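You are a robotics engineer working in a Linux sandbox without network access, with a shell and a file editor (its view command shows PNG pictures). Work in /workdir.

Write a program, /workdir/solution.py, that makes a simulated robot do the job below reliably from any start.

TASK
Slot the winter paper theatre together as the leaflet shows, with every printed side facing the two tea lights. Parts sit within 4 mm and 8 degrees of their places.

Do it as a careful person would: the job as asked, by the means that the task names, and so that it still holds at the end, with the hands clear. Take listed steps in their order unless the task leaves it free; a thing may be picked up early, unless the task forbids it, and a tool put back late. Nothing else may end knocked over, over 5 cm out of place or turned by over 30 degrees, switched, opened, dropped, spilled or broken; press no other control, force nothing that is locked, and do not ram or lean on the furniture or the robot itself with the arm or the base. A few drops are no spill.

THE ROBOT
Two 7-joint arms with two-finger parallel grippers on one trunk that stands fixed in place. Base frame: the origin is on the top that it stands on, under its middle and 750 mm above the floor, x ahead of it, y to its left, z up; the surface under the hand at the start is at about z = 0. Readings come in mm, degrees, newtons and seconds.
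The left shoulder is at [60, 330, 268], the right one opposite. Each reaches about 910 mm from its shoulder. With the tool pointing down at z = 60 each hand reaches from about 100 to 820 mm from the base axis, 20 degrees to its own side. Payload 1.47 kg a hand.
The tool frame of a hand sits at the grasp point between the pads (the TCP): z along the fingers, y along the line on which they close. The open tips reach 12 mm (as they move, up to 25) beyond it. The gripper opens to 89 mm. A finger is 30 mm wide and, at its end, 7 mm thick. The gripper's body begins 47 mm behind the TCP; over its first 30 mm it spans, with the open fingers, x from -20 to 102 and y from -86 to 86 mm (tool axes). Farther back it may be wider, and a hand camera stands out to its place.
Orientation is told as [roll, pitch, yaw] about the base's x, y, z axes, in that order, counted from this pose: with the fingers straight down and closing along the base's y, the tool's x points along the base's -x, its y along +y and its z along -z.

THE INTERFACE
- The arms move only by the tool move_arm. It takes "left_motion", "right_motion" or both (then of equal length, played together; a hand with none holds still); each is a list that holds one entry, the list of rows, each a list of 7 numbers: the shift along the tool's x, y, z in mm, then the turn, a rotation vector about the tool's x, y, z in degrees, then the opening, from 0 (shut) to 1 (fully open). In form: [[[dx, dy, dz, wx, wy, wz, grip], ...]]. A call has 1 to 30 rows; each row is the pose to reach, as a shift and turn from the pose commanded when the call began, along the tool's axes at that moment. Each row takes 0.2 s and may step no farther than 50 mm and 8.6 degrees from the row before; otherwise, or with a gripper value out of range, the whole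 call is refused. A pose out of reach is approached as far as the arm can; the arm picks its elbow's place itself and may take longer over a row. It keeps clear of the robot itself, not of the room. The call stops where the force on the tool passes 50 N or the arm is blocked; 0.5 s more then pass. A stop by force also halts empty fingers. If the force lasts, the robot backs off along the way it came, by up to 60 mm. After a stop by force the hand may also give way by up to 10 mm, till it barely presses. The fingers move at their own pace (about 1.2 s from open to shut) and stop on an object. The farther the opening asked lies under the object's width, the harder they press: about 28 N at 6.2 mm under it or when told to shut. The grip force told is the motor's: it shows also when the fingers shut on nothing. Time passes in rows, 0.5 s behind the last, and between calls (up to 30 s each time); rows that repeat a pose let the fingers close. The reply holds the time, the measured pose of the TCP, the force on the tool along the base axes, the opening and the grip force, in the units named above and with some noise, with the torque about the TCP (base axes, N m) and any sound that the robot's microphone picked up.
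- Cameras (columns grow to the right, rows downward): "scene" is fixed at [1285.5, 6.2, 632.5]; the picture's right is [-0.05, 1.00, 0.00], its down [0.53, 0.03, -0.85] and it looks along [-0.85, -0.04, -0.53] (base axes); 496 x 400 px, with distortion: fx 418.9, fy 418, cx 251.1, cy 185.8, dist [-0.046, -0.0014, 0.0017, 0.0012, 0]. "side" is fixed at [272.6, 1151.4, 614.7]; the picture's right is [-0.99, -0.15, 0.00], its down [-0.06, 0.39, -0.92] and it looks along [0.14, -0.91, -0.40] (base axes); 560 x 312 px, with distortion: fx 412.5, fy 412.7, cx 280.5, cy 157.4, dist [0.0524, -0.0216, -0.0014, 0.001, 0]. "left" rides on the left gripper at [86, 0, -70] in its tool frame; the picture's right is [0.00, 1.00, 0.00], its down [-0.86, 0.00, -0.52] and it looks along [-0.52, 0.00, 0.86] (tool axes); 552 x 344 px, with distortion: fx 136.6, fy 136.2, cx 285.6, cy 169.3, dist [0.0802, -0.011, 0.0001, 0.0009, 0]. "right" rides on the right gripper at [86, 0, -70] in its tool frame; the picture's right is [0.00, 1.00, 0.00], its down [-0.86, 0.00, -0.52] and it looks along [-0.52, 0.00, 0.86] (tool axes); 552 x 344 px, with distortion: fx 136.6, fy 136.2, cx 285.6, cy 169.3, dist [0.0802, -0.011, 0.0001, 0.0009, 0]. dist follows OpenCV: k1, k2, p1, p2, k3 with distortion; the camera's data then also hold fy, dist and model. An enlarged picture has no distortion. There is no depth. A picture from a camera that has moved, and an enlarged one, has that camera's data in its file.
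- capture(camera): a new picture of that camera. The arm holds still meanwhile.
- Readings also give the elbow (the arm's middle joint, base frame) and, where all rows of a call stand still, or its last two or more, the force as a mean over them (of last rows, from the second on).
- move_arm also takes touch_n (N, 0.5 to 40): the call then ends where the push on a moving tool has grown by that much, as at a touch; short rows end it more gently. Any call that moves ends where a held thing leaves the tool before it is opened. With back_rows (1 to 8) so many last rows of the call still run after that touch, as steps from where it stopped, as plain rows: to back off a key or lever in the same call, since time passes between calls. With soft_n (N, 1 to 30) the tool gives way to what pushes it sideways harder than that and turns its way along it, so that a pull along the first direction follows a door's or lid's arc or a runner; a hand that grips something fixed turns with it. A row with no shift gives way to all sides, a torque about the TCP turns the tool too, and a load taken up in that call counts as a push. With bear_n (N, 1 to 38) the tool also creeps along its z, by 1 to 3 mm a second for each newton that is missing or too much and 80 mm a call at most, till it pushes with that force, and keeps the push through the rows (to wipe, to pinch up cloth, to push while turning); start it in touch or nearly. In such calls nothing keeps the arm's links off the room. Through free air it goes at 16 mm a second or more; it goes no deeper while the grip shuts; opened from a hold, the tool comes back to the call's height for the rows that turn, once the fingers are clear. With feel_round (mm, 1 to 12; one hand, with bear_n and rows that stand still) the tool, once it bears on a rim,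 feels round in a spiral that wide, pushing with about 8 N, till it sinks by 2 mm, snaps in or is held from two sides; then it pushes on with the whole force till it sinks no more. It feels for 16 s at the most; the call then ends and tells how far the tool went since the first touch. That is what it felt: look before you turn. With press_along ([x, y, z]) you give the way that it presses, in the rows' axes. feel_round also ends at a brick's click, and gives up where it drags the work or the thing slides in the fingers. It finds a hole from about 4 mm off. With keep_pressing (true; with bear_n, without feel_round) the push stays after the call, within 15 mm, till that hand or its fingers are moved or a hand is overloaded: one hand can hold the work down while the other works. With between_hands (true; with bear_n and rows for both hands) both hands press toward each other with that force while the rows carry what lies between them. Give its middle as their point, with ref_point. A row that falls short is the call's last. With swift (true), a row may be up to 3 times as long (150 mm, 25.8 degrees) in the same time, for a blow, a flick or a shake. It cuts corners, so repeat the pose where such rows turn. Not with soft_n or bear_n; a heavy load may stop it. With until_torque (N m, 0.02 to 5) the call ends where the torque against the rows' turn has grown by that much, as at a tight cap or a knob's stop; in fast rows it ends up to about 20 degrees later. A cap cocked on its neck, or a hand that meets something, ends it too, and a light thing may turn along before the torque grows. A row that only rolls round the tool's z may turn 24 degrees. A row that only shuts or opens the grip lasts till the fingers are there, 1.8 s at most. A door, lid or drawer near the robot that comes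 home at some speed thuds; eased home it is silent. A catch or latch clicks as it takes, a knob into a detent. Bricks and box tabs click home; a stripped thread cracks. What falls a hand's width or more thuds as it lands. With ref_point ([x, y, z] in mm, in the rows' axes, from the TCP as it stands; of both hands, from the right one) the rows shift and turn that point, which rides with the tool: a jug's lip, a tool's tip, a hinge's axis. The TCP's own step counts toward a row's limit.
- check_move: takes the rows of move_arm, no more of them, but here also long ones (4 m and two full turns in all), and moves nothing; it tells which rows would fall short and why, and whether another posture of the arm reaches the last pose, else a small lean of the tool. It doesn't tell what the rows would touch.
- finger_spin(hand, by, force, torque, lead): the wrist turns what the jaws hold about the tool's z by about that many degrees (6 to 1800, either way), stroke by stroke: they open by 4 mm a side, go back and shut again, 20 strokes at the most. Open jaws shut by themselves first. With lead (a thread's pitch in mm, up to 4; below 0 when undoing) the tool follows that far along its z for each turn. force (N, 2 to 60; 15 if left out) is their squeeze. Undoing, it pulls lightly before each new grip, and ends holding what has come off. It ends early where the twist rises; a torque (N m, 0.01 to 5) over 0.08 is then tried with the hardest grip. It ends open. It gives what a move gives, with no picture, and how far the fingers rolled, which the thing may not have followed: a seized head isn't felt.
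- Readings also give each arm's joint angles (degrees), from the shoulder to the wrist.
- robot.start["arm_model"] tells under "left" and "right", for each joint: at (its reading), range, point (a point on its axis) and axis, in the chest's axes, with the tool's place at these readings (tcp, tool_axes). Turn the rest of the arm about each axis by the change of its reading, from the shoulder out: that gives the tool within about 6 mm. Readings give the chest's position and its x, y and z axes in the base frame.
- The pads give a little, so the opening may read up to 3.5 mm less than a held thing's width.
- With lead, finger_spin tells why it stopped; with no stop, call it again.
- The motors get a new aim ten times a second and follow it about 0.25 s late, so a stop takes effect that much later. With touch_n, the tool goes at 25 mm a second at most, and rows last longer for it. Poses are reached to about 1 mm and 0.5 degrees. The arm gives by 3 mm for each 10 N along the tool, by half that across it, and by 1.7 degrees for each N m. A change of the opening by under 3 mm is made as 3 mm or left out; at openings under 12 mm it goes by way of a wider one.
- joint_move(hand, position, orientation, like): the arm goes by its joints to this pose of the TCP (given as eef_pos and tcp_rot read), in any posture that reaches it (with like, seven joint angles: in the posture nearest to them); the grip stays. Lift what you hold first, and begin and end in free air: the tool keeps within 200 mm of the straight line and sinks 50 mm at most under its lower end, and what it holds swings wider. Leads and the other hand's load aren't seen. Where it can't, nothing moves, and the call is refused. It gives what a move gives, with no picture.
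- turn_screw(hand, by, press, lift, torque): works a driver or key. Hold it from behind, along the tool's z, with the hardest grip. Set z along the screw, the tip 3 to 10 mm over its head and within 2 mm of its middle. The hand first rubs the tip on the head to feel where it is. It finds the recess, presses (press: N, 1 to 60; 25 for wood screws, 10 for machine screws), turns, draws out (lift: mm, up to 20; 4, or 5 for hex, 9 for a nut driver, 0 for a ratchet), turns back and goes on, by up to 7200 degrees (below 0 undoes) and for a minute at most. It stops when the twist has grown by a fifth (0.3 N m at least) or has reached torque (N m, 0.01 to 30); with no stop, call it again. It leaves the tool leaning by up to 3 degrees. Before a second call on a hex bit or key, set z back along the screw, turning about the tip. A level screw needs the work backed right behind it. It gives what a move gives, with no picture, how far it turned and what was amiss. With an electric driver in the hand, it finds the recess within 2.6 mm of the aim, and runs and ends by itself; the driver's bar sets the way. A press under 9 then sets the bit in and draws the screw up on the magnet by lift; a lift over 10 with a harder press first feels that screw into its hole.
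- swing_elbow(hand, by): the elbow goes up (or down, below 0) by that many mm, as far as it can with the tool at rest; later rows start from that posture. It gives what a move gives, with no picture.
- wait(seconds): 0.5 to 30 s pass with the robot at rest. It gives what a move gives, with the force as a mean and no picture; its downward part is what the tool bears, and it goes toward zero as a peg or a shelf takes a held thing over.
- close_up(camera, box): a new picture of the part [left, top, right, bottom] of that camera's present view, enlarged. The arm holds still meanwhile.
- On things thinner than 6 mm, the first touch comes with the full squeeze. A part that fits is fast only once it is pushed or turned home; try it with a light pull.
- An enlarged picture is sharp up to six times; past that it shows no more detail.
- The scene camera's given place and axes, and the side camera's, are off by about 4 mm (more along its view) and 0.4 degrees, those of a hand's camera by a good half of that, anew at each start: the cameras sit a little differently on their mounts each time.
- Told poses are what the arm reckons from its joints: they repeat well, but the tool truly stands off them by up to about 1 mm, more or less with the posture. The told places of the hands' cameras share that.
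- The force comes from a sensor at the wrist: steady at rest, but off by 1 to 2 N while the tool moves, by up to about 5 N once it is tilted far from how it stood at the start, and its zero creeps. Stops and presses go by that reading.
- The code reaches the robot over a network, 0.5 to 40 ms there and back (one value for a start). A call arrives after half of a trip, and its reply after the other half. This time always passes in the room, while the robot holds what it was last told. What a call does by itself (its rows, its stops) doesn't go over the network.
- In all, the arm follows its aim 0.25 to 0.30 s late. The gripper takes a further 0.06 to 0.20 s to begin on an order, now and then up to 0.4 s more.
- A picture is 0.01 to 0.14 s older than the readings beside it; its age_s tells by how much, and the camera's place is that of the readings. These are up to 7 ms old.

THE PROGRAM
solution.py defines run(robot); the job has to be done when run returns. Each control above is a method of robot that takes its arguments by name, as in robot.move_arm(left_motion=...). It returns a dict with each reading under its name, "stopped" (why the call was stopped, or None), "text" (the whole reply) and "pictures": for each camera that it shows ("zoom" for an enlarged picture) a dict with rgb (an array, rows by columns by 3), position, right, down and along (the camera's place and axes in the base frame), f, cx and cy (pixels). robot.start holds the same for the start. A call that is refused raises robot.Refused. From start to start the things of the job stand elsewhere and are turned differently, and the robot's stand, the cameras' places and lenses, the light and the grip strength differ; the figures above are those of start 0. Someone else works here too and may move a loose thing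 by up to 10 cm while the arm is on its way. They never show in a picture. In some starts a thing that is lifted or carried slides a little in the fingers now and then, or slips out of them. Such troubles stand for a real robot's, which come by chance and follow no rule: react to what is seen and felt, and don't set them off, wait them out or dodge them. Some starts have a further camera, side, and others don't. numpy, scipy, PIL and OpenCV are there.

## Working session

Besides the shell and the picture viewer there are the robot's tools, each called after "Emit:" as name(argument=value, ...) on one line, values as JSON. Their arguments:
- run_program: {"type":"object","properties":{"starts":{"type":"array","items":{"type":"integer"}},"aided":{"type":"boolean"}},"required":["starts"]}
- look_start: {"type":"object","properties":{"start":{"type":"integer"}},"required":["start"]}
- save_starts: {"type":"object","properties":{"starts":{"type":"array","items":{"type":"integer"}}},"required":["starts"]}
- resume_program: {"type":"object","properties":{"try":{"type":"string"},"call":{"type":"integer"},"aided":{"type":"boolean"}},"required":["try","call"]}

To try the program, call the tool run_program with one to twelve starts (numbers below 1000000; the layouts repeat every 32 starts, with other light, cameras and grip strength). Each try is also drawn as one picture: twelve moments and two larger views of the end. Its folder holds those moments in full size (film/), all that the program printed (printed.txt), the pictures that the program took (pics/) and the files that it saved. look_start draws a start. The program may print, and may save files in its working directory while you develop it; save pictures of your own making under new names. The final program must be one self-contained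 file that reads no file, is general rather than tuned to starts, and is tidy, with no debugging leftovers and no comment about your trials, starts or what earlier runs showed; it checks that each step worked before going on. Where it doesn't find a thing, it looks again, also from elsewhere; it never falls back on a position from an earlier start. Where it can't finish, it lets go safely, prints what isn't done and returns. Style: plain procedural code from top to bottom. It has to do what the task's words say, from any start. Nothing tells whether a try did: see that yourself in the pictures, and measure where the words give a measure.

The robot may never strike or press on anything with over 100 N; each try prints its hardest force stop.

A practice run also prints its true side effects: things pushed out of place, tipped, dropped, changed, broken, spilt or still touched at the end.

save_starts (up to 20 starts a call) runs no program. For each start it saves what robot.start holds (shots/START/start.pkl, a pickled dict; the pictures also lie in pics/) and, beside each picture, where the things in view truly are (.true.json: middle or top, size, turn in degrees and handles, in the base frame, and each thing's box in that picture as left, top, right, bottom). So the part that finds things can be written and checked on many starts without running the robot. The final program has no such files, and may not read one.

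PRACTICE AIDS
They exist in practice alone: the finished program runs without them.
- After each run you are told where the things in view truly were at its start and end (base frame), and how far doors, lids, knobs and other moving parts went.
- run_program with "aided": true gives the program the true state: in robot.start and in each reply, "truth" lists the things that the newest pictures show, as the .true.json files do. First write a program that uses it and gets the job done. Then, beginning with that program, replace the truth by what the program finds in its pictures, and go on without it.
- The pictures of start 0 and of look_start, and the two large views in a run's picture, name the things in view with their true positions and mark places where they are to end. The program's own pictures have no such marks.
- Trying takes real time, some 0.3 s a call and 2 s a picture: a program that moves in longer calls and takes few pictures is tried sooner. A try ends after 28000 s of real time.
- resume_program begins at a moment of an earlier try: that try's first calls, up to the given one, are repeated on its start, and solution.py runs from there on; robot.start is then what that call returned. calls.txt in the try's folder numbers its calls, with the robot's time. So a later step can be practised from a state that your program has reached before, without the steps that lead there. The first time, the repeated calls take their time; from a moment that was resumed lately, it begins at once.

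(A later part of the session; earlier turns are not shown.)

View /workdir/v/last056a.png

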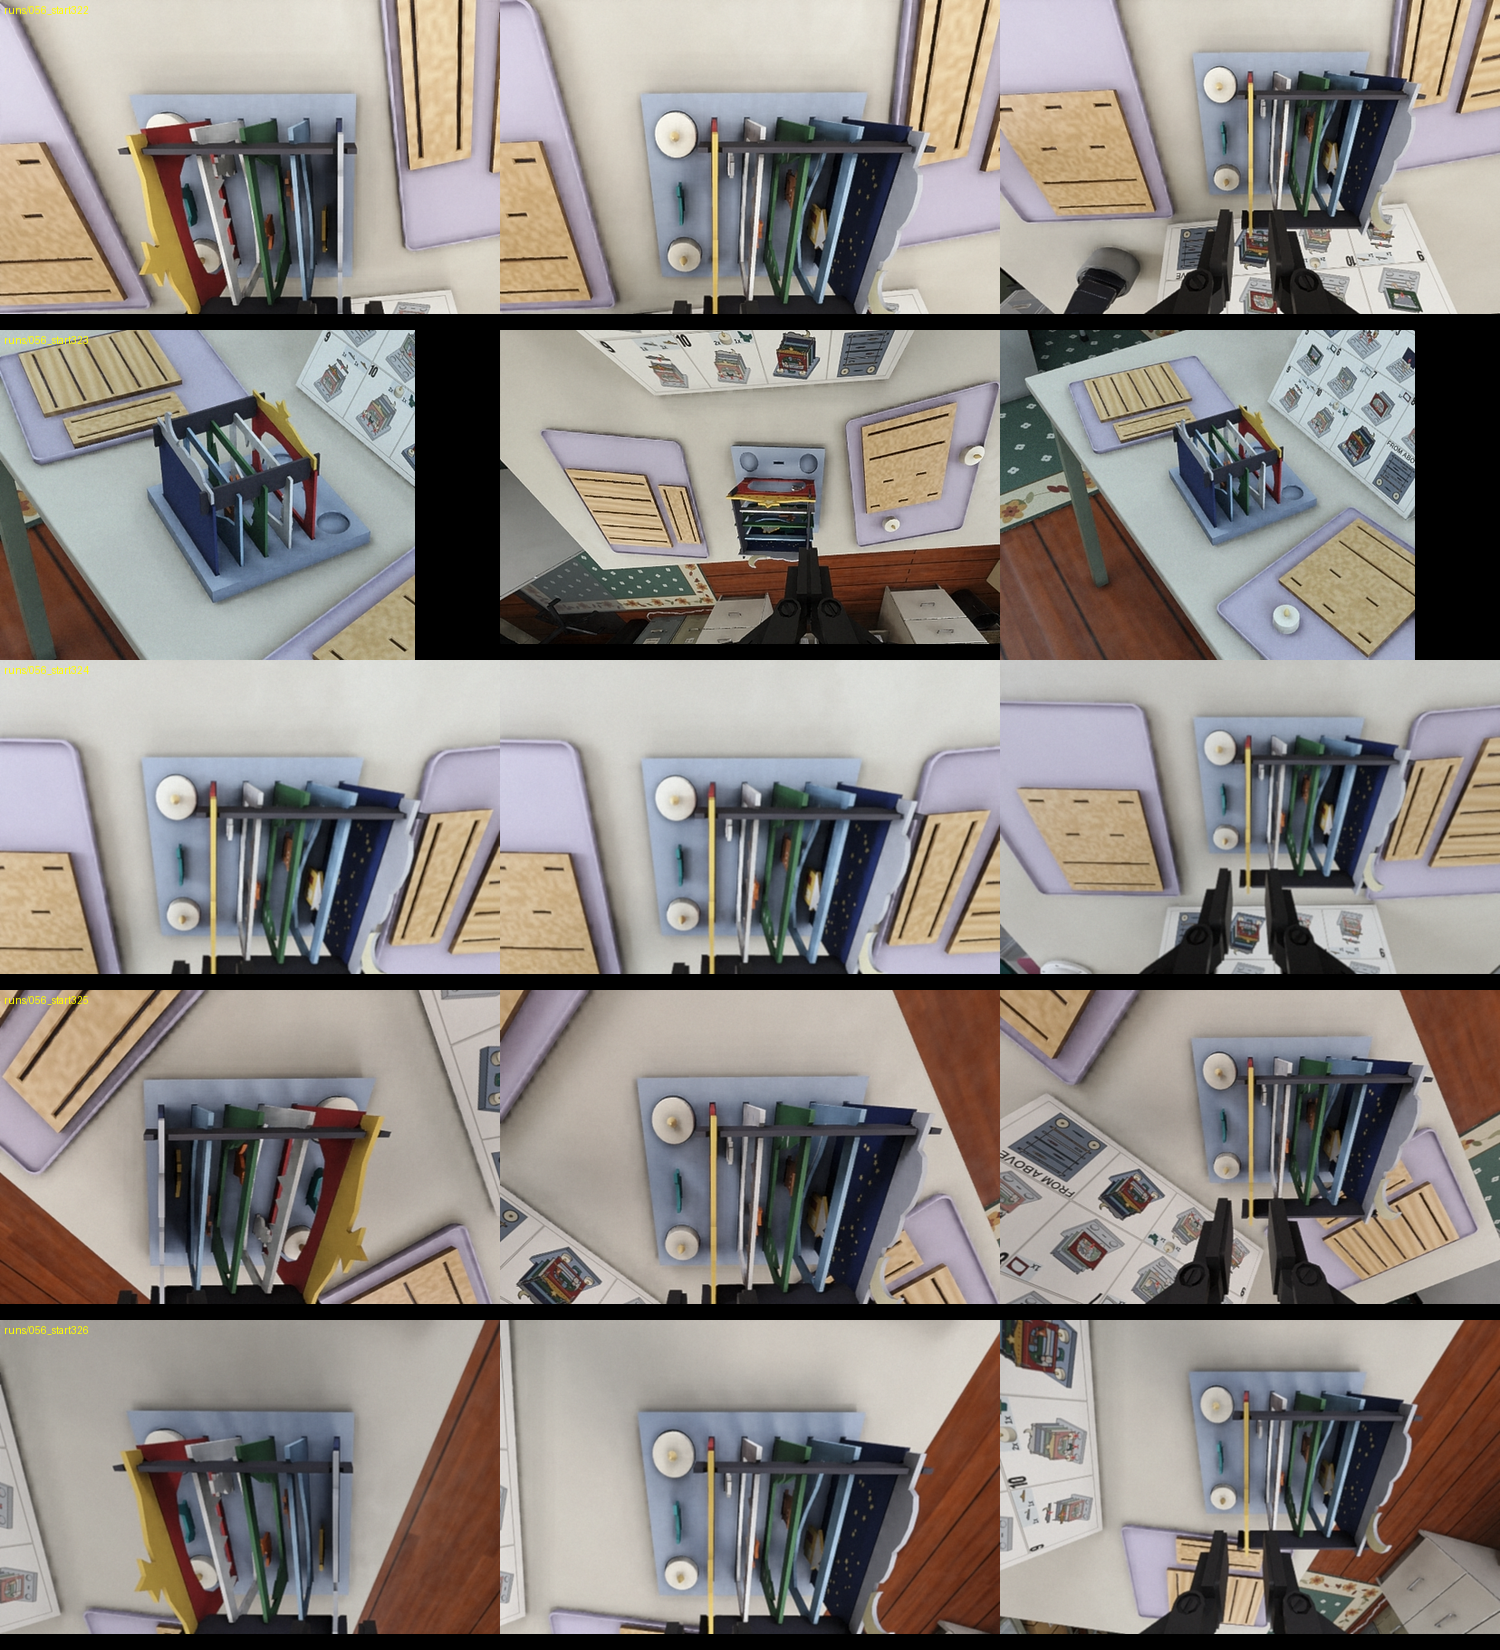

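View /workdir/v/last056b.png

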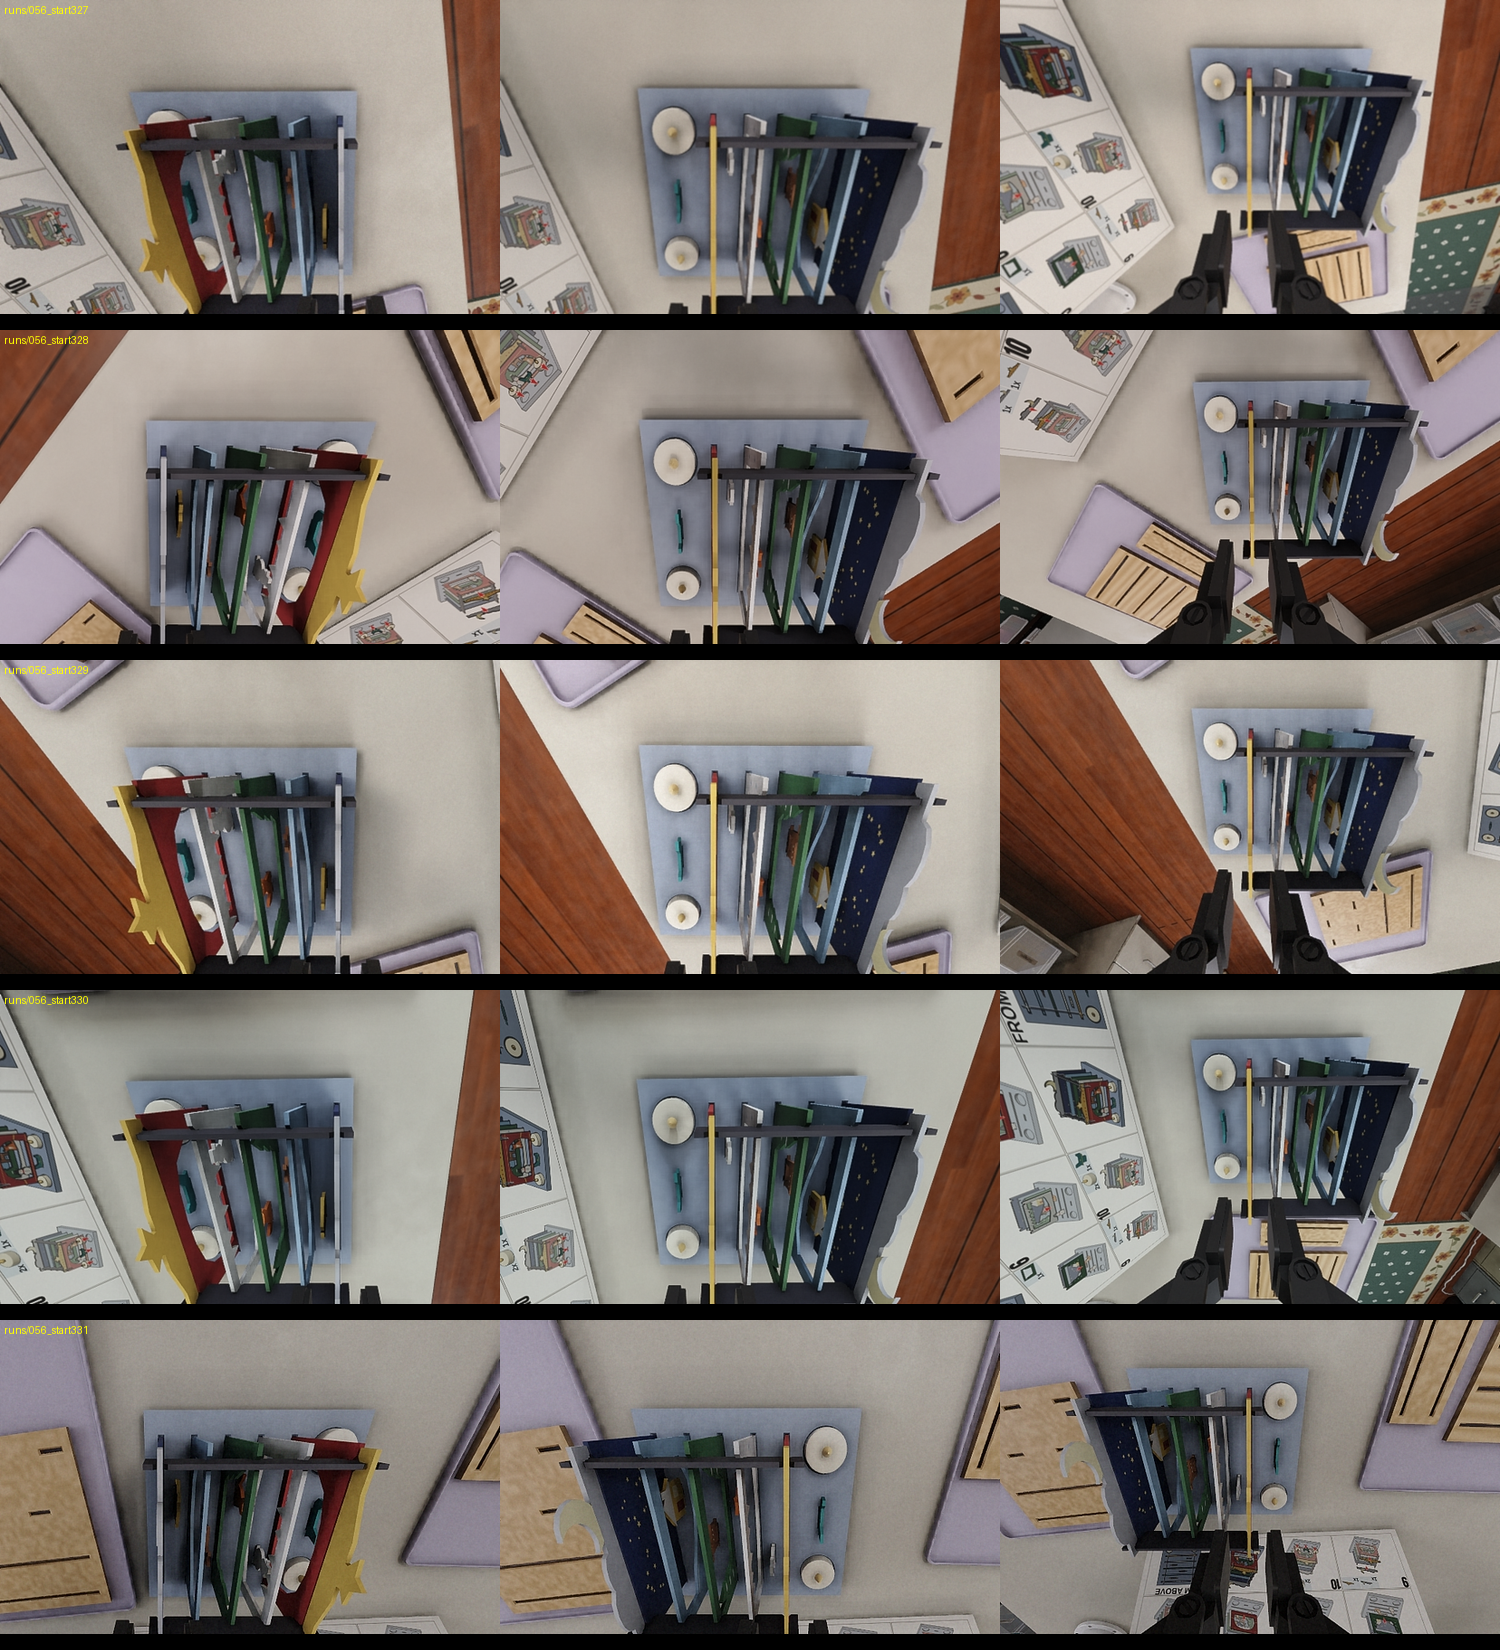

